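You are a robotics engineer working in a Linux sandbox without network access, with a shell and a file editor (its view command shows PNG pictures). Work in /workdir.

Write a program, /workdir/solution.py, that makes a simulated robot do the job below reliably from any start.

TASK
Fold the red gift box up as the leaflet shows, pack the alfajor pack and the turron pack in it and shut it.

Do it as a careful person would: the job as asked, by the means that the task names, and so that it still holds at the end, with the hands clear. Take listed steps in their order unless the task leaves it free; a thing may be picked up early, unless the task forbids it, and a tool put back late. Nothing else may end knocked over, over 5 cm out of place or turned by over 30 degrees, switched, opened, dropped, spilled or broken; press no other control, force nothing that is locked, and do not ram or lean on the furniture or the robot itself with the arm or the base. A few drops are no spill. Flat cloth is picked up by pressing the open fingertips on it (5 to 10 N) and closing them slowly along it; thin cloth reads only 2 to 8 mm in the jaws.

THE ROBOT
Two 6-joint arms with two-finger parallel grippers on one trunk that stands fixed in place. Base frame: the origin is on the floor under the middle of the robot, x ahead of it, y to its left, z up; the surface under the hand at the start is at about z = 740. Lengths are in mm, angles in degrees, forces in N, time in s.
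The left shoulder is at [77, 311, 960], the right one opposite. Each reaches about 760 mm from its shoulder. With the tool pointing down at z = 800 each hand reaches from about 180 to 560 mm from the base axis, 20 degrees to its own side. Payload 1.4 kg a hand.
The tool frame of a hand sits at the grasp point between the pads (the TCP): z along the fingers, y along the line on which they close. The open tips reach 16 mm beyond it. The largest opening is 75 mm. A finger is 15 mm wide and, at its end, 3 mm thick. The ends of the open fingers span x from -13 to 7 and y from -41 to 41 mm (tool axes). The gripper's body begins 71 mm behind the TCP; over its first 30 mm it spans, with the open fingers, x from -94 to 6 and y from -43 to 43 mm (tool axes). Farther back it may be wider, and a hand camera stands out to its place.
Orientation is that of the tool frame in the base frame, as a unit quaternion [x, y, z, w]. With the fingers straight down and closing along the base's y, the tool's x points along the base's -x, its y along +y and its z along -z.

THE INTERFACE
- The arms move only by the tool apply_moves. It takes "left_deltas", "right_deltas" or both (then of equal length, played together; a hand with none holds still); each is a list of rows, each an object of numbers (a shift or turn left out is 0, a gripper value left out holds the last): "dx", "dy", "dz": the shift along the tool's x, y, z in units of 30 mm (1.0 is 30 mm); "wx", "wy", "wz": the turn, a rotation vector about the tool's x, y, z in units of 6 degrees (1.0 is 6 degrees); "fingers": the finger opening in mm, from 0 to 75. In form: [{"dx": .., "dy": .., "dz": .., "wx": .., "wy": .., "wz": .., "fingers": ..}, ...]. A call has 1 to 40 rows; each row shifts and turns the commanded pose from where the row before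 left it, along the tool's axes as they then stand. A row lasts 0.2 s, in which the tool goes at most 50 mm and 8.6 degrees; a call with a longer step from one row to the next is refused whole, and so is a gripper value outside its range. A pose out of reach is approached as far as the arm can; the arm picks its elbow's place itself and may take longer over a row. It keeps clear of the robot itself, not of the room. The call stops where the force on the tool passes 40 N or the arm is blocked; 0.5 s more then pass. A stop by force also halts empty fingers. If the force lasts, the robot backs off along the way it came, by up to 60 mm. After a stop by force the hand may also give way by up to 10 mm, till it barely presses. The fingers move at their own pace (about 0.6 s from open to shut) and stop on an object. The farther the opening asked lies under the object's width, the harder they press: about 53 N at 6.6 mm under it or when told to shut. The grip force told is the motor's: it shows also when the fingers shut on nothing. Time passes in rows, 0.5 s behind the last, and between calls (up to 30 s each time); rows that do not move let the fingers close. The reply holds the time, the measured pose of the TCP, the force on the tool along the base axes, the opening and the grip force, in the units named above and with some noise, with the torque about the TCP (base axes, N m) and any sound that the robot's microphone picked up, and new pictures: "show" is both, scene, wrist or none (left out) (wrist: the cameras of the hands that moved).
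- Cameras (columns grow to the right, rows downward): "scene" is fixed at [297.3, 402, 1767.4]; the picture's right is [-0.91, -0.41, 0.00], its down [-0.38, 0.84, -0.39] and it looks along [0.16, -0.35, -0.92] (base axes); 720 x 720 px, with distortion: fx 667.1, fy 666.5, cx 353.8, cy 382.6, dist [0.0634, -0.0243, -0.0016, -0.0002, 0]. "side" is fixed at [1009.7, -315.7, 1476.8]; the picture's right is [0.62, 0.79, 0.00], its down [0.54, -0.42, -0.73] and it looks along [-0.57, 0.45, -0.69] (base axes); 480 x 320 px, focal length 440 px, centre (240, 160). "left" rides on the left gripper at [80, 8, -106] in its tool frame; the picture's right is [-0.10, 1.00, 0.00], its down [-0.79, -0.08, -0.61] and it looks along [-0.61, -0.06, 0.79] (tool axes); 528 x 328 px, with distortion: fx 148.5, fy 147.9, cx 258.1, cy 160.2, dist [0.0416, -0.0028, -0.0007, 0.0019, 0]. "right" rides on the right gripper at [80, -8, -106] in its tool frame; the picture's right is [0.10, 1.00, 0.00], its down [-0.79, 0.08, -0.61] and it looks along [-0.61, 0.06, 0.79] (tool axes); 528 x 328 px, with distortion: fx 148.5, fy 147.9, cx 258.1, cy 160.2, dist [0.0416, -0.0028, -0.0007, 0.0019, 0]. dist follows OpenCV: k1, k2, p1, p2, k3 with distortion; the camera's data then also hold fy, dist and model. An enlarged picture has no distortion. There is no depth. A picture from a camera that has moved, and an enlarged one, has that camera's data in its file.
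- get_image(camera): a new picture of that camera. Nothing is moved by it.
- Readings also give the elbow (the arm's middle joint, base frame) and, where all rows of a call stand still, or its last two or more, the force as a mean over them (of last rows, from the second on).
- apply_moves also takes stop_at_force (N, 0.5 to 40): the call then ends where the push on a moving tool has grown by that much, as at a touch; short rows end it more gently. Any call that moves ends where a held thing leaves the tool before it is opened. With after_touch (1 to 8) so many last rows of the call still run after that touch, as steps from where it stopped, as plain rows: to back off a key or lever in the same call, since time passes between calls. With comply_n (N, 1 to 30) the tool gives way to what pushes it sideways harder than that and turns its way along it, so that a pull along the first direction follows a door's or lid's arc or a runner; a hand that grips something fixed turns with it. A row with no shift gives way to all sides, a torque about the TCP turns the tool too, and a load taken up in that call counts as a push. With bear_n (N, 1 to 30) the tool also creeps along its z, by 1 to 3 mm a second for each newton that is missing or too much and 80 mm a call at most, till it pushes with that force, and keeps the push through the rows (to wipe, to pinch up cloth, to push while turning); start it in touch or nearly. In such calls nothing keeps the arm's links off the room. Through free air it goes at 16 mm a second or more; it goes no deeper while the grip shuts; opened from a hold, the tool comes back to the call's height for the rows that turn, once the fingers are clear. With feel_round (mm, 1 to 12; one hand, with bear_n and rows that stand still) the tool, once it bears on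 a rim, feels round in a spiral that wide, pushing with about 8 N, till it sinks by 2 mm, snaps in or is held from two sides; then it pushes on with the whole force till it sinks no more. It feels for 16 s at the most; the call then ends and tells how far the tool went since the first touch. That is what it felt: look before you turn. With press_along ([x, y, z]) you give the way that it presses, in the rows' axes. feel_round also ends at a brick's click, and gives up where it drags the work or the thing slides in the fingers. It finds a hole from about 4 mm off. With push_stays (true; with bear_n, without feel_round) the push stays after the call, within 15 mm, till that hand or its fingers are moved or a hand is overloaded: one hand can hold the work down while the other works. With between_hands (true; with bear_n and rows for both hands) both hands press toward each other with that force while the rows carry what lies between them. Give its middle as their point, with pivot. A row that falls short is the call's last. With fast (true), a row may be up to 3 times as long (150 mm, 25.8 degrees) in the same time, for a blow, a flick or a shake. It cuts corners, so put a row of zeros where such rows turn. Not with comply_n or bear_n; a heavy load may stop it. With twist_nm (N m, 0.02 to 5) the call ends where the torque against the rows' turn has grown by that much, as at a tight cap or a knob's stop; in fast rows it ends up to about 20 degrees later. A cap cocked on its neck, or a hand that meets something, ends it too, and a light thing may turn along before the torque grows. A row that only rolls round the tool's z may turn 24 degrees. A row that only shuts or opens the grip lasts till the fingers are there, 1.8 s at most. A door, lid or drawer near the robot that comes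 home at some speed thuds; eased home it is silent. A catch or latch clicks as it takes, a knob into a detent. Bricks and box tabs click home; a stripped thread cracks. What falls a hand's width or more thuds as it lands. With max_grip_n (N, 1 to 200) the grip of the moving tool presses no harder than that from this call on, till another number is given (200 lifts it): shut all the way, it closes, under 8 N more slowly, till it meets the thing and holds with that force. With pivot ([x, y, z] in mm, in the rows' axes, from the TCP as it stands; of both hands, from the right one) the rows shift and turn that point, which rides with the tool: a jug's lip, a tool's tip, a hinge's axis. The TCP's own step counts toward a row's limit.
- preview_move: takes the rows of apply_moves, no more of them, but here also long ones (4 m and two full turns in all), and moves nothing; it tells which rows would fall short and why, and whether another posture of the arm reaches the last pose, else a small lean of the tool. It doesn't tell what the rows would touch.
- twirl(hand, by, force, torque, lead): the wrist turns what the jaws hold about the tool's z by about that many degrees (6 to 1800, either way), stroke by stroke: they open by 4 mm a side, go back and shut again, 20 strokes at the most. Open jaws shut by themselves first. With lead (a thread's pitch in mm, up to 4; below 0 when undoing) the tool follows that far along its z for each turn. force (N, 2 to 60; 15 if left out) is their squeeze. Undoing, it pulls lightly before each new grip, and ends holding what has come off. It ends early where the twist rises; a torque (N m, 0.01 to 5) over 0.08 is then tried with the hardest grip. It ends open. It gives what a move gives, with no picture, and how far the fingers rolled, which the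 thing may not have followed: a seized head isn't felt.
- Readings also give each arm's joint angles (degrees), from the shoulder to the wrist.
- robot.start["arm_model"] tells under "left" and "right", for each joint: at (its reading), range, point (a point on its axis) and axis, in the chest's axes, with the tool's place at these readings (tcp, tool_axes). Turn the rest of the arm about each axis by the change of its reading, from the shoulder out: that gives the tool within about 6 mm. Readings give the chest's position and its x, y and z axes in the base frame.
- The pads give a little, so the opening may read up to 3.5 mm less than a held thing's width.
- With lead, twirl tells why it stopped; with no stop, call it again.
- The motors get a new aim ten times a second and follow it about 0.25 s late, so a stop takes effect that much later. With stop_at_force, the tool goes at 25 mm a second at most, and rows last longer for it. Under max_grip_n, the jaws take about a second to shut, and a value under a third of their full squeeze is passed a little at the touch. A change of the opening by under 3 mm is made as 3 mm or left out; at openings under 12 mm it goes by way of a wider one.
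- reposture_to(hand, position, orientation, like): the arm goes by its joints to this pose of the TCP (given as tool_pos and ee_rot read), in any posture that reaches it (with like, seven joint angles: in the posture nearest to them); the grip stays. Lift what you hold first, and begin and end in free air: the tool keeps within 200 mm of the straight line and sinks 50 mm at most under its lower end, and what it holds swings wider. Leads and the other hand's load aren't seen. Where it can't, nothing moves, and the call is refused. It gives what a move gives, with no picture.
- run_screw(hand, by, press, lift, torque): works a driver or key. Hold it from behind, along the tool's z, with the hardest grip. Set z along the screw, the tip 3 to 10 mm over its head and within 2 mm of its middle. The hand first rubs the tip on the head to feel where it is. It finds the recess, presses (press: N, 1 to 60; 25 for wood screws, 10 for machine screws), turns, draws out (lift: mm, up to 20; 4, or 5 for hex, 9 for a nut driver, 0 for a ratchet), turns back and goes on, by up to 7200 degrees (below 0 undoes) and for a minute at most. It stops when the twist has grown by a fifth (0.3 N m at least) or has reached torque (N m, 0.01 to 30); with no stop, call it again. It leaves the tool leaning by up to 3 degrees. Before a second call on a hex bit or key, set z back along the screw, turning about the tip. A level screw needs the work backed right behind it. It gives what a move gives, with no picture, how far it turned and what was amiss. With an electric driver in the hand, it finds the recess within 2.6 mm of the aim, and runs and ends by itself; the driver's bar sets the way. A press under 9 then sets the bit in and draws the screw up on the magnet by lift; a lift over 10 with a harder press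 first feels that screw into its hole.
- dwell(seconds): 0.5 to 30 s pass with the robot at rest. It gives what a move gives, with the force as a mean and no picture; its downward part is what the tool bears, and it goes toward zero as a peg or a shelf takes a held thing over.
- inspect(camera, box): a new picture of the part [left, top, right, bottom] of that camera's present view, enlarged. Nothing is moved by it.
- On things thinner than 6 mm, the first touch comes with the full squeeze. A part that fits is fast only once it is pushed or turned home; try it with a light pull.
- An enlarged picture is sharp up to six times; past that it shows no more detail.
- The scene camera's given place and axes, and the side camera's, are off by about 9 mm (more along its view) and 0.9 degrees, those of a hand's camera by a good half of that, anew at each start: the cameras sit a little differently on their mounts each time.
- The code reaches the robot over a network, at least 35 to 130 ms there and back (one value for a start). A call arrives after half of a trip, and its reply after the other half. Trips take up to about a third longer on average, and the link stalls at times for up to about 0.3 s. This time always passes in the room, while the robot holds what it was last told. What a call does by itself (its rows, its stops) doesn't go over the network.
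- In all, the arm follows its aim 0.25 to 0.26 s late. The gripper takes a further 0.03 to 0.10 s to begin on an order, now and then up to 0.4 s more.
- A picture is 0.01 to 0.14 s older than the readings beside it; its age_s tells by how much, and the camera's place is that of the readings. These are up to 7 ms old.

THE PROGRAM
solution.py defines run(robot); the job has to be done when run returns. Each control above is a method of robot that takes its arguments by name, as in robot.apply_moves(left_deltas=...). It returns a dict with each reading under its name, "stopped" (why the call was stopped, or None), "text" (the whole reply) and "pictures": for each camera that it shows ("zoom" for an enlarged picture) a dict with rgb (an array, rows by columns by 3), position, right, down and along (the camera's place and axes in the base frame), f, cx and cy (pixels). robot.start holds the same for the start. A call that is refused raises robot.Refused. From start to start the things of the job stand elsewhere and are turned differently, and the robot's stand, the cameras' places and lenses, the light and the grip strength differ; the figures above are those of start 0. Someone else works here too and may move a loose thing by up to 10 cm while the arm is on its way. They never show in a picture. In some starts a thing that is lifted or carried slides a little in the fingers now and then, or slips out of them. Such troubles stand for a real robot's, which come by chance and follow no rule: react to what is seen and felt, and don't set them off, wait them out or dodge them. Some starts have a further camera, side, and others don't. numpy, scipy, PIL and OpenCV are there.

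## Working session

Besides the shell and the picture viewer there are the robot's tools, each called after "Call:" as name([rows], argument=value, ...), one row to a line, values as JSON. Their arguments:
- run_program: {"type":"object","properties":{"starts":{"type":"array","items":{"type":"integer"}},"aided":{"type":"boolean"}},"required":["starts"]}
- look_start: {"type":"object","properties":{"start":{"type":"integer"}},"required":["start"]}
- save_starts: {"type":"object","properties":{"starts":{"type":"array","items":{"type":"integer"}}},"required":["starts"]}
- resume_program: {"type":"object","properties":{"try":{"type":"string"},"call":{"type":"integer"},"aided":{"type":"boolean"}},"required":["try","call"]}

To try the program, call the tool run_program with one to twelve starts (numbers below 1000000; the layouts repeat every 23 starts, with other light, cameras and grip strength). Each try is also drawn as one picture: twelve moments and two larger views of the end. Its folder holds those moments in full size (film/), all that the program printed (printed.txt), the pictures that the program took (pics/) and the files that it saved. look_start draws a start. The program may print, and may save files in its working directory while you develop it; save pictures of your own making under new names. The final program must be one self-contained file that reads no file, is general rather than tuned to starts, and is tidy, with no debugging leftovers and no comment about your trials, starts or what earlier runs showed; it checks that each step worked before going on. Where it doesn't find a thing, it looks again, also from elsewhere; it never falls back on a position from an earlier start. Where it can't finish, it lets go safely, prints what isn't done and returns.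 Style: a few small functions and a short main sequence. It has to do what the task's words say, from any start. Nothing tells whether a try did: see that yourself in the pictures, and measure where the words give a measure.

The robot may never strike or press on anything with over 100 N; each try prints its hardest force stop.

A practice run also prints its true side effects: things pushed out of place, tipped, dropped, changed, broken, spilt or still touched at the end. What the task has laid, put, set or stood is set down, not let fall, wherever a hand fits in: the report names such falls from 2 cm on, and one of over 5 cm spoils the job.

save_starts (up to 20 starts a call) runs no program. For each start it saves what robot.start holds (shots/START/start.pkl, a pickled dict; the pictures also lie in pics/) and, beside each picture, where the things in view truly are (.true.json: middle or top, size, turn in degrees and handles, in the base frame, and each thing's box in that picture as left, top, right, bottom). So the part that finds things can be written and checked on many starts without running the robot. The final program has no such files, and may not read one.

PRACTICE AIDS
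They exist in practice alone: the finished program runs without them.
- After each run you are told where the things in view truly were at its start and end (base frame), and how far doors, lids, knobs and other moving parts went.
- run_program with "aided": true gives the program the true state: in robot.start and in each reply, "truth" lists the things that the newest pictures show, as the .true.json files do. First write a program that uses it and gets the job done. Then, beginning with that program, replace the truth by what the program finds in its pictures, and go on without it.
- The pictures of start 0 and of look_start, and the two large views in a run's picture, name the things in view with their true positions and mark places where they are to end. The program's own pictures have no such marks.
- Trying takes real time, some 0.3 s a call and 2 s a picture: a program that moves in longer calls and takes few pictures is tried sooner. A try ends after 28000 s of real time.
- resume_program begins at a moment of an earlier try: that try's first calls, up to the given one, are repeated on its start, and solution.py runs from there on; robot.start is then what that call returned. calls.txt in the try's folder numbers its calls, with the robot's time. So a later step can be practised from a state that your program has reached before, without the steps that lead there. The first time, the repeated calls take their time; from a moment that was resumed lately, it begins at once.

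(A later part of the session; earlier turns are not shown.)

```bash
cd /workdir && cat src/c_arm.py src/d_job.py
```

```text
# ---------------------------------------------------------------- the arms

LINKS = np.array([(20, 0, 0), (0, 0, 264), (-60, 0, 245), (0, 0, 74), (0, 0, 0), (44, 0, 166.3)])
AXES = np.array([Z, Y, Y, Y, X, Z])
LIMITS = np.array([(-148, -88, 30, -88, -88, -118), (148, 118, 175, 88, 88, 118)])
SPRINGS = np.array([235, 265, 235, 18.5, 18.5, 18.5]) * 1e3  # N mm per radian
UNREAD_SPRINGS = np.repeat([1100e3, 250e3], 3)  # the part of that give which the readings do not show
ERROR_SIZES = np.repeat([3, 3, 20, 2, 6, 1], 3)  # of the joints' zeros, the shoulder's pose and the camera's mount
BODY = [*product((-95, -44, 7), (-47, 0, 47), [-60]), *product([101], (-21, 21), (-106, -134))]  # the gripper's outermost points
HAND = BODY + [*product((-74, -14, 45), [0], [-120]), (-44, 0, -166), *product([0], (-30, 0, 30), (16, -20)), *product([-45], (-40, 40), [-30])]
TIP, PALM = (0, 0, 16), (7, 0, -65)
SLOW, STEADY, FAST = 6, 25, 100  # mm a row


class Goal(NamedTuple):
    """A true pose of the tool, the fingers' opening, and the force that the hand is to put on something with this point of the tool."""
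    pose: np.ndarray
    fingers: float = None
    force: np.ndarray = np.zeros(3)
    point: tuple = TIP


def tool(tip, along, bulge, finger=0):
    """The tool with its tip at a point; finger is the y of that point on the tool, bulge the way its body stands out."""
    z = unit(along)
    y = unit(np.cross(bulge, z))
    T = pose(tip)
    T[:3, :3] = np.c_[np.cross(y, z), y, z]
    return T @ pose((-1, -finger, -16))


def tip_height(T, opening):
    corners = [(x, y * (opening / 2 + 2.5), 16) for x in (-5, 7) for y in (-1, 1)]
    return place(T, corners)[:, 2].min() - TABLE


def resting(T, opening, height):
    """The pose shifted so that the lowest corner of the fingertips is this high above the table."""
    return pose((height - tip_height(T, opening)) * Z) @ T


def raised(T, by):
    return pose(by * Z) @ T


class Arm:
    """An arm's kinematics, with the errors by which its true poses differ from the ones it reads."""

    def __init__(self, name, side):
        self.name, self.side = name, side
        self.shoulder = np.array([60, 300 * side, 960])
        self.errors = np.zeros(18)
        self.drop = self.rests = 0
        self.command = self.read = self.force = self.opening = None

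    def take(self, reading):
        self.read = pose(reading[self.name + "_tool_pos"])
        self.read[:3, :3] = Rotation.from_quat(reading[self.name + "_ee_rot"]).as_matrix()
        self.force = np.array(reading[self.name + "_contact_force"])
        self.opening = reading[self.name + "_gripper_width"]

    def rest(self):
        """In free air the arm rests about where it was sent, so the mean of such readings tells what it holds for its command."""
        self.rests += 1
        self.command = self.command @ pose(*np.divide(step(self.command, self.read), min(self.rests, 8)))

    def chain(self, joints):
        """The frames of the six joints and of the tool."""
        frames = [pose(self.shoulder)]
        for angle, axis, link in zip(joints, AXES, LINKS):
            frames.append(frames[-1] @ pose(turn=angle * axis) @ pose(link))
        return frames

    def joints(self, T):
        """The joint angles that give this pose; not numbers if it is out of reach."""
        wrist = place(T, -LINKS[5]) - self.shoulder
        bearing = np.degrees(np.arctan2(wrist[1], wrist[0]))
        pitch, roll, spin = Rotation.from_matrix((pose(turn=-bearing * Z) @ T)[:3, :3]).as_euler("YXZ", degrees=True)
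        pitch = (pitch + 30) % 360 - 30
        out, up = np.hypot(*wrist[:2]) - 20 - 74 * sin(pitch), wrist[2] - 74 * cos(pitch)
        upper, fore = np.linalg.norm(LINKS[1:3], axis=1)
        bend = (out ** 2 + up ** 2 - upper ** 2 - fore ** 2) / (2 * upper * fore)
        bend = np.arccos(bend) if abs(bend) < 1 else np.nan
        lift = np.degrees(np.arctan2(out, up) - np.arctan2(fore * np.sin(bend), upper + fore * np.cos(bend)))
        elbow = np.degrees(bend + np.arctan2(60, 245))
        return np.array([bearing, lift, elbow, pitch - lift - elbow, roll, spin])

    def base(self):
        return pose(self.errors[6:9] - self.drop * Z) @ about(self.shoulder, self.errors[9:12])

    def give(self, joints, force, springs, point=TIP):
        """How far the soft joints give to a force on this point of the tool."""
        *frames, end = self.chain(joints)
        levers = [np.cross(F[:3, :3] @ axis, place(end, point) - F[:3, 3]) for F, axis in zip(frames, AXES)]
        return np.degrees(np.array(levers) @ force / springs)

    def placed(self, joints):
        """The tool's true pose at these readings of the joints."""
        return self.base() @ self.chain(joints + self.errors[:6])[-1]

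    def true(self, read=None, force=np.zeros(3)):
        joints = self.joints(self.read if read is None else read)
        return self.placed(joints + self.give(joints, force, UNREAD_SPRINGS))

    def aim(self, goal):
        """The joint angles to ask for, with the lead that the goal's force needs."""
        joints = self.joints(inv(self.base()) @ goal.pose)
        return joints if np.isnan(joints).any() else joints - self.errors[:6] + self.give(joints, goal.force, SPRINGS, goal.point)

    def room(self, goal):
        """The degrees that the joints have left, or the millimetres that the hand has, at this goal or the worst of these goals."""
        if not isinstance(goal, Goal):
            return min(map(self.room, goal))
        joints = self.aim(goal)
        clear = place(goal.pose, BODY)[:, 2].min() - TABLE + 4
        return np.nan_to_num(np.min([*joints - LIMITS[0], *LIMITS[1] - joints, clear]), nan=-90)

    def reach(self, goal):
        """The joint angles for a goal. Just outside the arm's range the fingertips keep their place, and the hand turns as it must."""
        def miss(joints):
            shift, turn = step(goal.pose @ pose(TIP), self.placed(joints - self.give(joints, goal.force, SPRINGS, goal.point)) @ pose(TIP))
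            return np.r_[shift, turn / 4]

        if self.room(goal) > 0:
            return self.aim(goal)
        fit = least_squares(miss, np.nan_to_num(self.aim(goal), nan=45).clip(*LIMITS), bounds=LIMITS)
        dev.log("  stretched", self.name, fit.x, fit.fun * (1, 1, 1, 4, 4, 4))  #D
        if abs(fit.fun).max() > 3 or place(goal.pose, BODY)[:, 2].min() < TABLE - 4:
            raise Failed(f"the {self.name} hand cannot reach {goal.pose[:3, 3].round()}")
        return fit.x

    def rows(self, goal, count):
        """Rows that take the command to the goal, by the joints."""
        poses = [self.chain(q)[-1] for q in np.linspace(self.joints(self.command), self.reach(goal), count + 1)]
        steps = [step(A, B) for A, B in zip(poses, poses[1:])]
        fingers = {} if goal.fingers is None else {"fingers": float(goal.fingers)}
        return [dict(zip(("dx", "dy", "dz", "wx", "wy", "wz"), np.r_[shift / 30, turn / 6].tolist()), **fingers)
                for shift, turn in steps], poses[-1]

    def row_count(self, goal, pace):
        rows, _ = self.rows(goal, 4)
        sizes = np.linalg.norm(np.array([list(row.values())[:6] for row in rows]).reshape(-1, 2, 3), axis=2) * (30, 6)
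        return max(1, int(np.ceil(4 * (sizes / (pace, np.interp(pace, (SLOW, STEADY, FAST), (4, 7, 20)))).max() - 0.01)))

    def parked(self, eye):
        """A pose at the robot's side, in which the hand does not hide the middle of the table from a camera at eye."""
        def aside(goal):
            rays = place(goal.pose, HAND) - eye
            return np.linalg.norm(eye + rays * (TABLE - eye[2]) / rays[:, 2:] - (430, 130, TABLE), axis=1).min()

        ways = [np.array([cos(bearing), self.side * sin(bearing), 0]) for bearing in (47, 70, 95)]
        return first_good((Goal(tool(self.shoulder + 250 * way, -Z, way)) for way in ways), aside, 280)


class Rig:
    """Both arms and the cameras."""

    def __init__(self, robot):
        self.robot = robot
        self.troubles = Failed, robot.Refused
        self.arms = self.left, self.right = Arm("left", 1), Arm("right", -1)
        self.scene_pose = None
        self.clicks = 0
        self.take(robot.start, rebase=True)

    def take(self, reading, rebase=False):
        self.clicks += reading["text"].count("click")
        for arm in self.arms:
            arm.take(reading)
            if rebase:
                arm.command, arm.rests = arm.read, 0

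    def move(self, paths, pace=STEADY, holding=True, **options):
        """Take the arms through their goals, in step with each other.

        A move that is cut short has failed, unless the hands hold nothing and only let card slip from between the fingers.
        """
        rows, legs_done = {arm: [] for arm in paths}, []
        for done, goals in enumerate(zip_longest(*paths.values())):
            legs = [(arm, goal) for arm, goal in zip(paths, goals) if goal]
            count = max(arm.row_count(goal, pace) for arm, goal in legs)
            legs_done += [done] * count
            for arm, goal in legs:
                more, arm.command = arm.rows(goal, count)
                rows[arm] += more
        total = len(legs_done)
        for first in range(0, total, 40):
            deltas = {arm.name + "_deltas": (rows[arm] + [{"dx": 0}] * total)[first:min(first + 40, total)] for arm in paths}
            reply = self.robot.apply_moves(**deltas, fast=pace > STEADY, **options)
            short = reply["stopped"] or "short by" in reply["text"] and "a pose was out of reach"
            self.take(reply, rebase=short)
            dev.moved(self, paths, reply)  #D
            slipped = re.search(r"row (\d+).*held thing left", short or "")
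            if slipped and not holding:
                done = legs_done[min(total, first + int(slipped[1])) - 1]
                return self.move({arm: path[done:] or path[-1:] for arm, path in paths.items()}, pace, holding, **options)
            if short:
                raise Failed("a move was cut short: " + short)
        if pace == FAST:
            for arm in paths:
                arm.rest()

    def wait(self, seconds):
        self.take(self.robot.dwell(seconds=seconds))

    def picture(self, camera):
        """A view with the pose that the robot states for it."""
        reply = self.robot.get_image(camera=camera)
        dev.saw(reply)  #D
        return View(reply["pictures"][camera])

    def scene_view(self):
        view = self.picture("scene")
        view.pose = self.scene_pose
        for arm in self.arms:
            view.overlook(np.array(arm.chain(arm.joints(arm.read)))[:, :3, 3], 70)
        return view

    def hand_view(self, arm):
        view = self.picture(arm.name)
        view.pose = camera_pose(arm, arm.read, view.pose)
        return view


def camera_pose(arm, read, stated):
    return arm.true(read) @ inv(read) @ stated @ pose(arm.errors[12:15], arm.errors[15:])


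# ---------------------------------------------------------------- keeping track of the box

class Job:
    """The robot, and what is known of the box and of the room round it."""

    def __init__(self, robot):
        self.rig = Rig(robot)
        self.box = None
        self.angles = {}
        self.loose = []  # the creases whose angles are measured at each look
        self.near = self.far = self.right = None


def fit_box(views, box, angles, free, spread, reaches):
    """The box's pose and the angles of its free creases that fit the views, and how many edge points agree."""
    def state(x):
        return box @ pose((x[0], x[1], 0), x[2] * Z), {**angles, **dict(zip(free, x[3:]))}

    start = [0, 0, 0] + [angles.get(name, 0) for name in free]
    x, points = fit_edges(views, lambda x: fold(*state(x)), start, np.array([spread, spread, spread / 3] + [15] * len(free)), reaches)
    return *state(x), sum(points)


def locate(job, arms=(), free=()):
    """Look where the box is and how far some creases are bent; returns how far it lay from where it was thought to be."""
    before, view, turn = job.box, job.rig.scene_view(), 88 if job.angles else 180
    dev.keep(job, "scene", view, free)  #D
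    elsewhere = match_box(view, before, job.angles, yaw_of(before) + np.arange(-turn, turn + 1, 4))
    guesses = [(before, job.angles)] + [(box, match_angles([view], box, job.angles, free)) for box in (before, elsewhere)]
    fits = [fit_box([view], *guess, free, 10, (10, 5, 2)) for guess in guesses]
    box, angles, points = fits[np.argmax([fit[2] - doubt for fit, doubt in zip(fits, (0, 5, 30))])]
    dev.log("  scene fit", box[:2, 3], round(yaw_of(box), 1), [f[2] for f in fits], {k: round(angles[k]) for k in free})  #D
    if arms:
        views = [job.rig.hand_view(arm) for arm in arms]
        for arm, seen in zip(arms, views): dev.keep(job, arm.name, seen, free)  #D
        box, angles, more = max((fit_box(views, box, guess, free, 2, (5, 3, 2)) for guess in (angles, job.angles)), key=itemgetter(2))
        points += more
        dev.log("  hand fit", box[:2, 3], round(yaw_of(box), 1), more, {k: round(angles[k]) for k in free})  #D
    if points < 30 and np.average(view.card, weights=view.cover(fold(box, angles)) + 1e-9) < 0.1:
        raise Failed("the box is not to be seen")
    job.box, job.angles = box, angles
    return np.linalg.norm(place(before, OUTLINES["floor"]) - place(box, OUTLINES["floor"]), axis=1).max()


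def confirm(job, expected, least, eyes=()):
    """Look whether these creases stay bent by at least this angle; from then on they count as bent by the expected ones."""
    job.angles.update(expected)
    locate(job, eyes, sorted({*job.loose, *expected}))
    for name in expected:
        if job.angles[name] < least:
            raise Failed(f"the {name} does not stay folded")
    job.angles.update(expected)


def within_reach(arm, paths, enough=12):
    """The first of these paths for which the joints have enough room, else the one with the most."""
    return first_good(paths, arm.room, enough)


def lifted(arm, goal, by):
    """The goal raised, with the hand leaning out from the shoulder where it would not reach otherwise."""
    T = raised(goal.pose, by)
    axis = unit(np.cross(T[:3, 3] - arm.shoulder, Z))
    return within_reach(arm, (Goal(about(T[:3, 3], lean * axis) @ T, goal.fingers) for lean in (0, by / 8, by / 4)), 4)


def card_points(job):
    frames = fold(on_table(0, 0, 0) if job.box is None else job.box, job.angles)
    return np.concatenate([place(frames[name], np.linspace(rim[::2, 0], OUTLINES[name].mean(0), 5).reshape(-1, 3)) for name, rim in RIMS.items()])


def route(job, arm, goal):
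    """A way up, across and down to the goal that keeps the hand as clear of the box and of the table as its reach allows."""
    card = cKDTree(card_points(job))

    def merit(way):
        if arm.room(way) < 0:
            return arm.room(way) - 1e9
        stops = [arm.joints(arm.command), *map(arm.aim, way)]
        joints = [q for a, b in zip(stops, stops[1:]) for q in np.linspace(a, b, 2 + int(abs(b - a).max() / 3))[1:]]
        hand = np.concatenate([place(arm.placed(q), HAND) for q in joints])
        gaps = np.minimum(card.query(hand, distance_upper_bound=30)[0], hand[:, 2] - TABLE - 25)
        return -((30 - gaps).clip(0) ** 2).sum() - 300 * max(0, 3 - arm.room(way[:2]))

    goal = goal._replace(pose=arm.placed(arm.reach(goal).clip(*LIMITS + [[1], [-1]])))
    ups = [lifted(arm, Goal(arm.true()), by) for by in (0, 50, 110, 190)]
    downs = [lifted(arm, goal, by) for by in (60, 25, 0, 120, 200)]
    return first_good(([up, down, goal] for down in downs for up in ups), merit, -1)


def go(job, goals):
    job.rig.move({arm: route(job, arm, goal) for arm, goal in goals.items()}, FAST)


def park(job, *arms):
    go(job, {arm: arm.parked(job.rig.scene_pose[:3, 3]) for arm in arms})


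def survey(job):
    """Find the blank and the bare table round it."""
    rig = job.rig
    rig.scene_pose = rig.picture("scene").pose
    park(job, *rig.arms)
    view = rig.scene_view()
    job.box = find_blank(view)
    rig.scene_pose = view.pose
    job.near, job.far, job.right = free_room(view, job.box)
    dev.log("box", job.box[:2, 3], round(yaw_of(job.box)), "room", job.near, job.far, job.right)  #D


def viewpoint(arm, target, forward, sideways, spin):
    """A pose from which the hand's camera sees the target; the leans and the spin count from the way out of the shoulder."""
    out = unit((target - arm.shoulder) * (1, 1, 0))
    T = pose(turn=arm.side * sideways * out + forward * np.cross(out, Z)) @ pose(turn=arm.side * spin * Z) @ tool((0, 0, 0), -Z, out)
    sight = T[:3, :3] @ (-0.6, 0, 0.8)
    T[:3, 3] = target + 120 * Z - 130 * sight * (1, 1, 0)
    return within_reach(arm, [Goal(pose(-back * out) @ T, 75) for back in range(0, 400, 20)], 6)


def calibrate(job, arm):
    """Work out an arm's errors from its camera's views of the flat blank."""
    rig, shots = job.rig, []
    for lean in ((0, 0, 0), (0, -38, -10), (20, -30, -70), (30, 0, -40), (25, 15, 30), (0, 25, 85), (-5, -15, 50)):
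        goal = viewpoint(arm, np.maximum(place(job.box, (0, 50, 0)), (430, 0, 0)), *lean)
        rig.move({arm: [goal, goal]}, FAST)
        view = rig.picture(arm.name)
        shots.append((view, arm.read, view.pose))
    park(job, arm)
    if locate(job) > 2:
        return False
    frames = fold(job.box, {})

    def model(errors):
        arm.errors = errors
        for view, read, stated in shots:
            view.pose = camera_pose(arm, read, stated)
        return frames

    arm.errors, points = fit_edges([shot[0] for shot in shots], model, np.zeros(18), ERROR_SIZES, (28, 20, 12, 6, 3, 2))
    dev.log("calibrated", arm.name, arm.errors, points)  #D
    return min(points) > 50


def learn_arms(job):
    for arm in job.rig.arms:
        if not any(calibrate(job, arm) for _ in range(3)):
            raise Failed(f"the {arm.name} hand's camera does not agree with the arm")


# ---------------------------------------------------------------- sliding the flat blank

HUB = np.array([0, 52, 0])  # the blank lies within 252 mm of this point
SPOTS = [(0, 267, 0), (0, -88, 0)] + [(s * x, y, 0) for x, y in ((192, 0), (126, 0), (116, -90), (116, 90), (104, 190)) for s in (-1, 1)]  # best first


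def pressing(arm, point, force, sideways=0, fingers=0):
    """The fingertips on the card at this point. The hand leans back as the reach asks, and to its own side, which makes it yield."""
    reach, out = np.linalg.norm((point - arm.shoulder)[:2]), unit((point - arm.shoulder) * (1, 1, 0))
    back, aside = np.interp(reach, (400, 640), (0, 45)), arm.side * np.interp(reach, (480, 640), (sideways, sideways / 2))
    along = cos(aside) * (sin(back) * out - cos(back) * Z) + sin(aside) * np.cross(out, Z)
    return Goal(resting(tool(point, along, out), fingers, CARD), fingers, force)


def bear_down(job, paths):
    """Move with the fingertips pressed on the card; where they come to rest tells how far off each arm's height is. Returns whether all press."""
    job.rig.move(paths)
    firm = {arm: arm.force[2] > -0.5 * path[-1].force[2] for arm, path in paths.items()}
    for arm, path in paths.items():
        high = (place(arm.true(force=arm.force), TIP) - place(path[-1].pose, TIP))[2]
        arm.drop += high if firm[arm] else min(high, -1.5)
    return all(firm.values())


def press(job, goals):
    """Set the fingertips down and press, in stages."""
    for _ in range(4):
        drops = np.array([arm.drop for arm in goals])
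        job.rig.move({arm: [Goal(raised(goal.pose, height), goal.fingers) for height in (6, 0)] for arm, goal in goals.items()}, 10)
        firm = [bear_down(job, {arm: [goal._replace(force=share * goal.force)] for arm, goal in goals.items()}) for share in (0.4, 0.8, 1)]
        dev.log("  drop", [round(float(arm.drop), 1) for arm in goals], firm)  #D
        if firm[-1] and abs(drops - [arm.drop for arm in goals]).max() < 4:
            return
    raise Failed("the fingertips do not come to press on the card")


def slide_course(job, target):
    """Poses for the blank: to where it has room to turn, round, and on to the target."""
    start, turn = job.box, wrap(yaw_of(target) - yaw_of(job.box))
    hub = place(target, HUB)
    if abs(turn) > 25:
        hub[:2] = min(hub[0], job.far - 258), max(hub[1], job.right + 258)
    stops = [np.r_[place(start, HUB)[:2], 0], np.r_[hub[:2], 0], np.r_[hub[:2], turn], np.r_[place(target, HUB)[:2], turn]]
    course = [x for a, b in zip(stops, stops[1:]) for x in np.linspace(a, b, 1 + round(abs((b - a) / (20, 20, 6)).max()))[1:]]
    return [start] + [on_table(x, y, yaw_of(start) + yaw) @ pose(-HUB) for x, y, yaw in course]


def best_stroke(job, course):
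    """The two spots by which the hands can take the blank farthest along its course, as their tracks."""
    tracks = [np.array([place(box, spot) for box in course]) for spot in SPOTS]

    def can_press(arm, track):
        reach = np.linalg.norm((track - arm.shoulder)[:, :2], axis=1)
        return (reach > 245) & (reach < 640) & (track[:, 0] > max(job.near + 20, 230))

    def length(pair):
        left, right = (tracks[spot] for spot in pair)
        good = can_press(job.rig.left, left) & can_press(job.rig.right, right) & (left[:, 1] - right[:, 1] > 110)
        return int(np.cumprod(good).sum()) * (np.linalg.norm(left[0] - right[0]) > 280)

    pair = max(sorted(product(range(len(SPOTS)), repeat=2), key=sum), key=length)
    return [tracks[spot][:length(pair)] for spot in pair]


def slide_blank(job, target):
    """Slide the flat blank to the target under the fingertips of both hands; as these creep on the card, in short strokes."""
    rig = job.rig
    for _ in range(24):
        locate(job)
        if is_near(job.box, target, 26):
            return
        course = slide_course(job, target)[:6]
        tracks = dict(zip(rig.arms, best_stroke(job, course)))
        count = len(tracks[rig.left])
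        dev.log("stroke", count, "of", len(course), [place(inv(job.box), t[:1]) for t in tracks.values()])  #D
        if count < 2:
            break
        downs = {arm: pressing(arm, track[0], -9 * Z, 38) for arm, track in tracks.items()}
        go(job, {arm: Goal(raised(goal.pose, 25), 0) for arm, goal in downs.items()})
        if locate(job) < 12:
            press(job, downs)
            bear_down(job, {arm: [pressing(arm, b, 4.5 * unit(b - a) - 9 * Z, 38) for a, b in zip(track, track[1:])] for arm, track in tracks.items()})
            job.box = course[count - 1]
        rig.move({arm: [Goal(raised(arm.true(), height)) for height in (10, 70)] for arm in rig.arms})
    raise Failed("the flat box could not be slid into reach")


def lay_out(job):
    """Lay the blank with its lid to the left, where each hand gets at one of the long walls."""
    slide_blank(job, on_table(min(max(400, job.near + 125), job.far - 245), max(90, job.right + 165), 10))
```

```bash
cd /workdir && cat src/e_fold.py
```

```text
# ---------------------------------------------------------------- bending creases

class Touch(NamedTuple):
    """A fingertip's place in the plane across a crease: out along the flat panel and up from its underside.

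    The fingers point in, slope degrees below the flat panel; aside is how far that fingertip lies outside the tool's axis,
    and shift moves it along the crease.
    """
    out: float
    up: float
    slope: float
    force: tuple = (0, 0)
    fingers: float = 0
    aside: float = 0
    shift: float = 0


def across(job, arm, panel, offset, legs, least=0):
    """Goals for lists of touches, offset along a panel's crease. The hand leans along the crease as little as its reach allows."""
    parent, crease, way, _ = PANELS[panel]
    frame = fold(job.box, job.angles)[parent]
    origin = place(frame, (*crease, 0) + offset * abs(np.cross(Z, way)))
    out, up = frame[:3, :3] @ way, frame[:3, 2]
    side = np.cross(up, out)
    side *= np.sign(side @ (origin - arm.shoulder))
    choices = sorted(product(range(0, 49, 12), range(least, 49, 12)), key=sum)

    def goal(touch, leans):
        lean = np.interp(touch.slope, (20, 50), leans)
        along = -cos(lean) * (cos(touch.slope) * out + sin(touch.slope) * up) + sin(lean) * side
        tip = origin + touch.shift * side + touch.out * out + (touch.up + 6 * sin(lean) * sin(touch.slope)) * up
        finger = np.sign(np.cross(side, -up) @ out) * touch.aside
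        return Goal(tool(tip, along, side, finger), touch.fingers, touch.force[0] * out + touch.force[1] * up, TIP + finger * Y)

    return within_reach(arm, ([[goal(touch, leans) for touch in leg] for leg in legs] for leans in choices))


def pushing(angle, radius, slope, force=2):
    """The shut fingertips behind a panel that is bent by this angle."""
    return Touch(radius * cos(angle) + 4 * sin(angle), radius * sin(angle) - 4 * cos(angle) + CARD / 2, slope,
                 (-force * sin(angle), force * cos(angle)))


def hover(job, plan, height=50, eyes=()):
    """Bring the hands over the first goals that plan() gives, and follow the box if it is no longer there."""
    for _ in range(3):
        go(job, {arm: lifted(arm, goal, height) for arm, goal in plan().items()})
        if locate(job, eyes, job.loose) < 15:
            return
    raise Failed("the box does not stay in its place")


def let_go(job, arm, height=90):
    T = arm.true()
    job.rig.move({arm: [Goal(raised(T, 8)), Goal(raised(T, height))]})


def pinch_up(job, panel, offset, length, angle=55):
    """Bend a flat panel open with one hand: a fingertip bears down on the crease, the other grips the edge, and the hand tilts."""
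    rig, arm, width = job.rig, job.rig.left, length + 10

    def tilted(by, fingers=length - 16, force=22):
        return Touch(-2.5, CARD, 87.5 + by, (0, -force - by / 8), fingers, -max(fingers, length - 3) / 2 - 1.2 - 2 * cos(by))

    def plan(tilt):
        return across(job, arm, panel, offset, [
            [tilted(tilt, width)],
            [tilted(tilt + by) for by in (0, 0, 0, 0.7, 1.4, 2.2, 3, 5, 7)],
            [*map(tilted, np.linspace(11, angle, 10))]])

    def pinch(tilt):
        hover(job, lambda: {arm: plan(tilt)[0][0]}, 30, [arm])
        (down,), *bend = plan(tilt)
        held = False
        with suppress(Failed):
            press(job, {arm: down})
            for leg in bend:
                if arm.opening > length - 11:
                    rig.move({arm: leg}, SLOW, holding=False, max_grip_n=11)
            held = arm.opening > length - 11
        T = arm.true(force=arm.force)
        dev.snap(rig, "left")  #D
        dev.log("  pinch", tilt, held)  #D
        rig.move({arm: [Goal(T, width), Goal(raised(T, 20)), Goal(raised(T, 70))]}, max_grip_n=200)
        return held

    if not any(map(pinch, (1, 1.7, 0.3, 1, 1.7, 0.3))):
        raise Failed(f"the {panel} slipped off the fingertip")
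    job.angles[panel] = 26


def crease(job, arm, path, back, seconds=6):
    """Push a panel along the path, give its crease time to set, and ease off along the way back."""
    job.rig.move({arm: path}, 15, holding=arm.opening > 1)
    dev.zoom(job.rig, job.box[:3, 3], 260)  #D
    job.rig.wait(seconds)
    job.rig.move({arm: back})


def loosen_front(job):
    lay_out(job)
    park(job, job.rig.right)
    pinch_up(job, "front", -25, 65)


def loosen_flap(job):
    pinch_up(job, "flap", 0, 57.4)


def raise_back_wall(job):
    """The right hand holds the floor down. The left swings the lid up taut by its flap, then pushes the wall itself over."""
    left, right = job.rig.arms

    def holding():
        return across(job, right, "front", 0, [[Touch(-34, CARD + 2, 46, (0, -16))]])[0][0]

    def by_flap(angle, pull=0, fingers=0, depth=33):
        slope = max(38, angle - 14)
        return Touch(180 * cos(angle) + depth * cos(slope), 180 * sin(angle) + depth * sin(slope) + CARD / 2, slope,
                     (pull * cos(angle), pull * sin(angle)), fingers)

    def plan():
        start = job.angles.get("back", 0)
        return across(job, left, "back", 0, [
            [by_flap(start, 0, 44, 70), by_flap(start, 0, 44), by_flap(start)],
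            [by_flap(angle, 4.5) for angle in np.linspace(start + 5, 105, 11)],
            [by_flap(90, 2), by_flap(75, 1), by_flap(62), by_flap(62, 0, 40), by_flap(60, 0, 40, 80)]])

    hover(job, lambda: {right: holding(), left: plan()[0][0]})
    press(job, {right: holding()})
    grip, swing, back = plan()
    job.rig.move({left: grip})
    if left.opening < 1:
        raise Failed("the flap is not between the fingers")
    job.angles["flap"], job.loose = 0, ["back"]
    crease(job, left, swing, back, 3)
    arc = [pushing(angle, 55, slope, 3) for angle, slope in ((50, 14), (65, 20), (80, 32), (95, 44), (110, 48), (125, 52), (140, 55))]
    under, push, back = across(job, left, "back", 0, [
        [Touch(215, 165, 35), Touch(150, 85, 15), Touch(60, 40, 14)], arc, arc[-2:2:-1] + [Touch(20, 58, 40), Touch(150, 110, 50)]])
    job.rig.move({left: under})
    crease(job, left, push, back)
    let_go(job, right)
    confirm(job, {"back": 80}, 60)


def raise_front_wall(job):
    left, right = job.rig.arms

    def holding():
        return Goal(resting(job.box @ tool((-25, 21, 0), (sin(18), 0, -cos(18)), X), 0, CARD), 0, -14 * Z)

    def plan():
        arc = [pushing(angle, 52, 48, 1 + angle / 50) for angle in range(20, 149, 16)]
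        return across(job, right, "front", -25, [
            [Touch(80, 60, 48)], [Touch(80, 35, 48), Touch(77, 5, 48), Touch(54, 5, 48)] + arc, arc[-3:2:-2] + [Touch(60, 70, 48)]])

    job.rig.move({left: [Goal(job.box @ tool(tip, X - Z, X)) for tip in ((30, 230, 260), (30, 0, 260))]}, FAST)
    job.rig.move({left: [Goal(raised(holding().pose, 30))], right: plan()[0]}, FAST)
    if locate(job, [], job.loose) > 15:
        raise Failed("the box does not stay in its place")
    press(job, {left: holding()})
    crease(job, right, *plan()[1:], 10)
    confirm(job, {"front": 79}, 55)
    let_go(job, left, 200)
    park(job, right)


# ---------------------------------------------------------------- ears and side walls

def outward(arm):
    """The side of the box, along its x, that is this arm's once the lid stands away from the robot."""
    return -arm.side


def by_front_wall(job, course, seconds=0):
    """Grip the front wall with the left hand and take the box along the two lists of poses that course() gives, resting between them."""
    arm = job.rig.left

    def legs(lean):
        grip = fold(np.eye(4), job.angles)["front"] @ tool((-24, -90, CARD / 2), (sin(lean), cos(lean), 0), X)
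        there, back = course()
        end = (there + back)[-1]
        return [[Goal(job.box @ grip @ pose(-55 * Z), 54), Goal(job.box @ grip, 54), Goal(job.box @ grip, 0)],
                [Goal(box @ grip, 0) for box in there],
                [Goal(box @ grip, 0) for box in back]
                + [Goal(end @ grip, 30), Goal(end @ grip @ pose(-52 * Z), 30), Goal(end @ pose(-40 * Y) @ grip @ pose(-68 * Z), 30)]]

    def plan():
        return within_reach(arm, map(legs, (0, 15, 30, 45, -15)))

    hover(job, lambda: {arm: plan()[0][0]}, 0, [arm])
    (grip, there, back), end = plan(), sum(course(), [])[-1]
    job.rig.move({arm: grip})
    if arm.opening < 1:
        raise Failed("the front wall is not between the fingers")
    crease(job, arm, there, back, seconds)
    job.box = end


def sliding(start, target):
    turn = wrap(yaw_of(target) - yaw_of(start))
    return [on_table(*(start + k * (target - start))[:2, 3], yaw_of(start) + k * turn) for k in np.linspace(0, 1, 8)]


def rolling(box, side):
    """Poses that tip the box onto a flat side wall, which bends that wall's crease, and poses that set it back."""
    poses = [box @ about((side * 93.2, 0, 0), side * angle * Y) for angle in range(0, 61, 10)]
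    return poses, poses[::-1]


def station(job, y, room):
    """A place for the box with its lid away from the robot and this much room to the right; moved to the left, it turns to the robot."""
    further = np.clip(job.right + room - y, 0, 125)
    return on_table(min(435, job.far - 215), y + further, further / 14 - 85)


def bring_to(job, target, slack=20):
    """Slide the standing box to the target, unless it is there."""
    def course():
        aside = on_table(job.box[0, 3], target[1, 3], yaw_of(job.box))
        return sliding(job.box, aside)[1::3] + sliding(aside, target)[1::2], []

    locate(job, [], job.loose)
    if not is_near(job.box, target, slack):
        park(job, *job.rig.arms)
        by_front_wall(job, course, 0.5)
        park(job, job.rig.left)


def sweep(job, arm, wall):
    """Goals for a fingertip to push an ear round by its far end and low down, so that its wall stays put, and goals to leave it."""
    s, ear = outward(arm), f"{arm.name} {wall} ear"

    def legs(slopes, skews, level, tilt):
        def behind(angle, out=0, gap=3, force=1):
            frame = fold(job.box, {**job.angles, ear: angle})[ear]
            tip = place(frame, (s * (np.interp(angle, (10, 50), (138, 134)) + out), np.interp(angle, (70, 135), (level, np.sign(level) * 82)), -gap))
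            slope, skew = np.interp(angle, (20, 90), slopes), np.interp(angle, (20, 110), skews)
            along = (-s * cos(slope) * cos(skew), cos(slope) * sin(skew), -sin(slope))
            return Goal(job.box @ tool(place(inv(job.box), tip), along, Z - np.interp(angle, (20, 20 + 180 * tilt), (tilt, 0)) * Y), 0, force * frame[:3, 2])

        return ([behind(0, 20, 17, 0), behind(0, 0, 17, 0), behind(0), *map(behind, np.linspace(12, 135, 10))],
                [behind(105), behind(75, 0, 12, 0), behind(60, 5, 50, 0)])

    if wall == "back":
        return within_reach(arm, (legs((36, 38), (skew, skew), 95, 0.65) for skew in (32, 42)), 6)
    return within_reach(arm, (legs((45, slope), (first, last), -81, 0.35) for last, slope, first in product((10, 20), (45, 56, 66), (10, 20, 30))))


def fold_ears(job, arm, helper):
    """Sweep both ears of the arm's side in, while the helper pins the other side wall to the table."""
    ears = {f"{arm.name} {wall} ear": 77 for wall in ("front", "back")}

    def holding():
        return pressing(helper, place(job.box, (outward(helper) * 194, -5, 0)), -20 * Z, 0, 50)

    bring_to(job, station(job, 130, 245), 30)
    hover(job, lambda: {arm: sweep(job, arm, "front")[0][0], helper: holding()}, 30, [arm])
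    press(job, {helper: holding()})
    for wall in ("front", "back"):
        crease(job, arm, *sweep(job, arm, wall), 4)
    job.angles["front"] = 75
    let_go(job, helper, 60)
    job.rig.move({arm: [Goal(raised(sweep(job, arm, "front")[0][0].pose, 30))]})
    confirm(job, ears, 62, [arm])
    let_go(job, arm, 40)


def fold_left_ears(job):
    fold_ears(job, job.rig.left, job.rig.right)


def fold_right_ears(job):
    fold_ears(job, job.rig.right, job.rig.left)
    park(job, job.rig.right)


def side_legs(job, arm):
    """Goals to get under a side wall, to push it up and begin to roll it, and to roll its inner wall down inside."""
    def fork(top, roll, reach, force=0):
        """One fingertip behind the outer wall, the other on the inner wall; that and the narrow top are rolled over by these angles."""
        inward = 6.8 * sin(top) + reach * sin(roll) - 1.5 * cos(roll) + 3
        up = 66.6 + 6.8 * cos(top) + reach * cos(roll) + 1.5 * sin(roll)
        low = min(52, up - 0.5)
        span = np.hypot(inward, up - low)
        return Touch(3, low, np.degrees(np.arctan2(inward, up - low)), (0, -force), span, span / 2, np.interp(roll, (30, 90), (0, 32)))

    if job.angles[arm.name + " outer"] < 22:
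        raise Failed(f"the {arm.name} side wall does not stand off the table")
    return across(job, arm, arm.name + " outer", -8, [
        [Touch(148, 40, 35), Touch(135, 33, 35), Touch(102, 34, 33)],
        [Touch(80, 41, 28), Touch(62, 45, 25), pushing(48, 64, 22), pushing(62, 60, 18), pushing(74, 56, 14), pushing(86, 52, 10, 1),
         Touch(3, 52, 10, (0, 0), 36, 18), *(fork(roll / 2, roll, 57 - roll / 4, 4 * sin(roll) ** 2) for roll in range(15, 91, 15))],
        [fork(70, 90, 22, 4), fork(90, 100, 13, 4), fork(105, 118, 13, 5), fork(105, 138, 20, 4), fork(100, 152, 34, 3), fork(95, 156, 54, 3),
         fork(90, 180, 50)]], 48)


def ear_legs(job):
    """Goals for the left hand to come in over its ears, and to draw each long wall upright with a finger's edge on that ear's top corner."""
    def legs(skew):
        def on_ear(wall, angle, lift=0, force=0):
            side = PANELS[wall][2][1]
            corner = -94, side * (43 + 60.7 * cos(angle) - 30.3 * sin(angle)), CARD / 2 + 60.7 * sin(angle) + 30.3 * cos(angle) + lift
            return Goal(job.box @ tool(corner, (cos(41), skew, -sin(41)), -Z) @ pose((40, 0, 39)), 20, -force * Z)

        def draw(wall):
            start = min(job.angles[wall], 83)
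            return [on_ear(wall, start, 14), on_ear(wall, start), *(on_ear(wall, angle, 0, 10) for angle in np.linspace(start, 96, 8))]

        above = [Goal(job.box @ tool((-115, -20, 170), (cos(45), skew, -sin(45)), bulge), 20) for bulge in (Z, -Z)]
        return above + [on_ear("front", 80, 25)], draw("front"), draw("back")

    return dict(zip(("over", "front", "back"), within_reach(job.rig.left, map(legs, (0.1, 0.2, 0, 0.3, -0.1)), 6)))


def draw_upright(job, *walls):
    """From over the ears, draw these long walls upright; the hand keeps hold of the last."""
    arm = job.rig.left
    for wall in walls:
        job.rig.move({arm: [Goal(raised(arm.true(), 12)), *ear_legs(job)[wall]]}, 12, holding=False)
        dev.snap(job.rig, "left")  #D
        if arm.force[2] < 4:
            raise Failed(f"the finger missed the {wall} wall's ear")
        job.angles[wall] = 83


def leave_ears(job):
    let_go(job, job.rig.left, 25)
    job.rig.move({job.rig.left: ear_legs(job)["over"][1::-1]}, FAST)


def lock_side(job, arm, roll_in, tabs, walls=()):
    """Roll the inner wall in and squeeze it flat. Then ease the grip and press on its top with the palm till so many tabs have clicked in all.

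    The ears of these walls may jam under the top, so they are drawn upright once more if need be.
    """
    rig, s = job.rig, outward(arm)

    def astride(fingers=None, out=0, force=0, height=21):
        return Goal(job.box @ tool((s * (89.8 + out), 24, height - min(4, force / 2)), (0, sin(48), -cos(48)), Y), fingers, -force * Z, PALM)

    rig.move({arm: roll_in[:-1]}, SLOW, holding=False, max_grip_n=25)
    dev.snap(rig, "left")  #D
    for again in (0, 0, 1, 2, 1, 2):
        if rig.clicks >= tabs:
            break
        with suppress(Failed):
            rig.move({arm: [astride(0)] * 4}, SLOW, holding=False, max_grip_n=200)
            dev.lock(rig, arm)  #D
            job.box = job.box @ pose((place(inv(job.box) @ arm.true(force=arm.force), TIP)[0] - s * 89.8) * X)
            rig.move({arm: [astride(arm.opening + 1, 5)] * 4}, SLOW, holding=False)
            draw_upright(job, *walls[:again])
            for force in range(4, 41, 4):
                if rig.clicks < tabs and arm.force[2] < 29:
                    rig.move({arm: [astride(None, 5, force)]}, SLOW, holding=False)
                    dev.lock(rig, arm)  #D
    rig.move({arm: [astride(), astride(30), astride(30), astride(30, height=100)]}, holding=False)
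    dev.snap(rig, "left")  #D
    if rig.clicks < tabs:
        raise Failed("the tabs did not click home")
    job.angles.update({f"{arm.name} {part}": 90 for part in ("outer", "top", "inner", "front ear", "back ear")}, back=89, front=89)


def loosen_side(job, arm, target):
    """Take the box to the target and tip it onto the arm's side wall, so that this stands off the table."""
    def course():
        over, back = rolling(target, outward(arm))
        return sliding(job.box, target)[1::2] + over, back

    wall = arm.name + " outer"
    if job.angles.get(wall, 0) > 22:
        bring_to(job, target)
    else:
        by_front_wall(job, course, 3)
        job.angles[wall] = 29
    job.loose = sorted({*job.loose, wall})


def close_right_side(job):
    """The inner wall only clears the ears while the long walls stand upright, which the left hand sees to."""
    rig = job.rig
    left, right = rig.arms

    def holding(back=0):
        return Goal(resting(job.box @ tool((-20, 0, 0), (sin(36), 0, -cos(36)), X), 0, CARD) @ pose(-back * Z), 0, -14 * Z * (not back))

    bring_to(job, station(job, 130, 245), 30)
    rig.move({left: ear_legs(job)["over"]}, FAST)
    draw_upright(job, "back")
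    leave_ears(job)
    loosen_side(job, right, station(job, 130, 245))
    hover(job, lambda: {right: side_legs(job, right)[0][0], left: holding(80)}, 10, [right])
    under, over, roll_in = side_legs(job, right)
    rig.move({right: under})
    press(job, {left: holding()})
    rig.move({right: over}, 12, holding=False)
    dev.zoom(job.rig, job.box[:3, 3], 200)  #D
    rig.move({left: [Goal(raised(holding(back).pose, 6)) for back in (1, 90)]})
    rig.move({left: ear_legs(job)["over"]}, FAST)
    draw_upright(job, "front", "back")
    lock_side(job, right, roll_in, 2, ("front", "back"))
    job.loose = []
    leave_ears(job)
    park(job, right)


def close_left_side(job):
    """The right hand holds the box by the side that is done."""
    rig = job.rig
    left, right = rig.arms

    def on_wall(height, fingers, force=0):
        return Goal(job.box @ tool((89.8, -12, height), (0, sin(33), -cos(33)), Y), fingers, -force * Z)

    job.angles.update({"left front ear": 85, "left back ear": 85})
    loosen_side(job, left, station(job, 65, 115))
    hover(job, lambda: {left: side_legs(job, left)[0][0], right: on_wall(80, 40)}, 10, rig.arms)
    under, over, roll_in = side_legs(job, left)
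    rig.move({left: under, right: [on_wall(80, 40), on_wall(44, 40), on_wall(44, 0), on_wall(44, 0, 8)]})
    rig.move({left: over}, 12, holding=False)
    lock_side(job, left, roll_in, 4)
    rig.move({right: [on_wall(44, 36), on_wall(130, 36)]})
    park(job, *rig.arms)
    job.loose = ["lid"]
```

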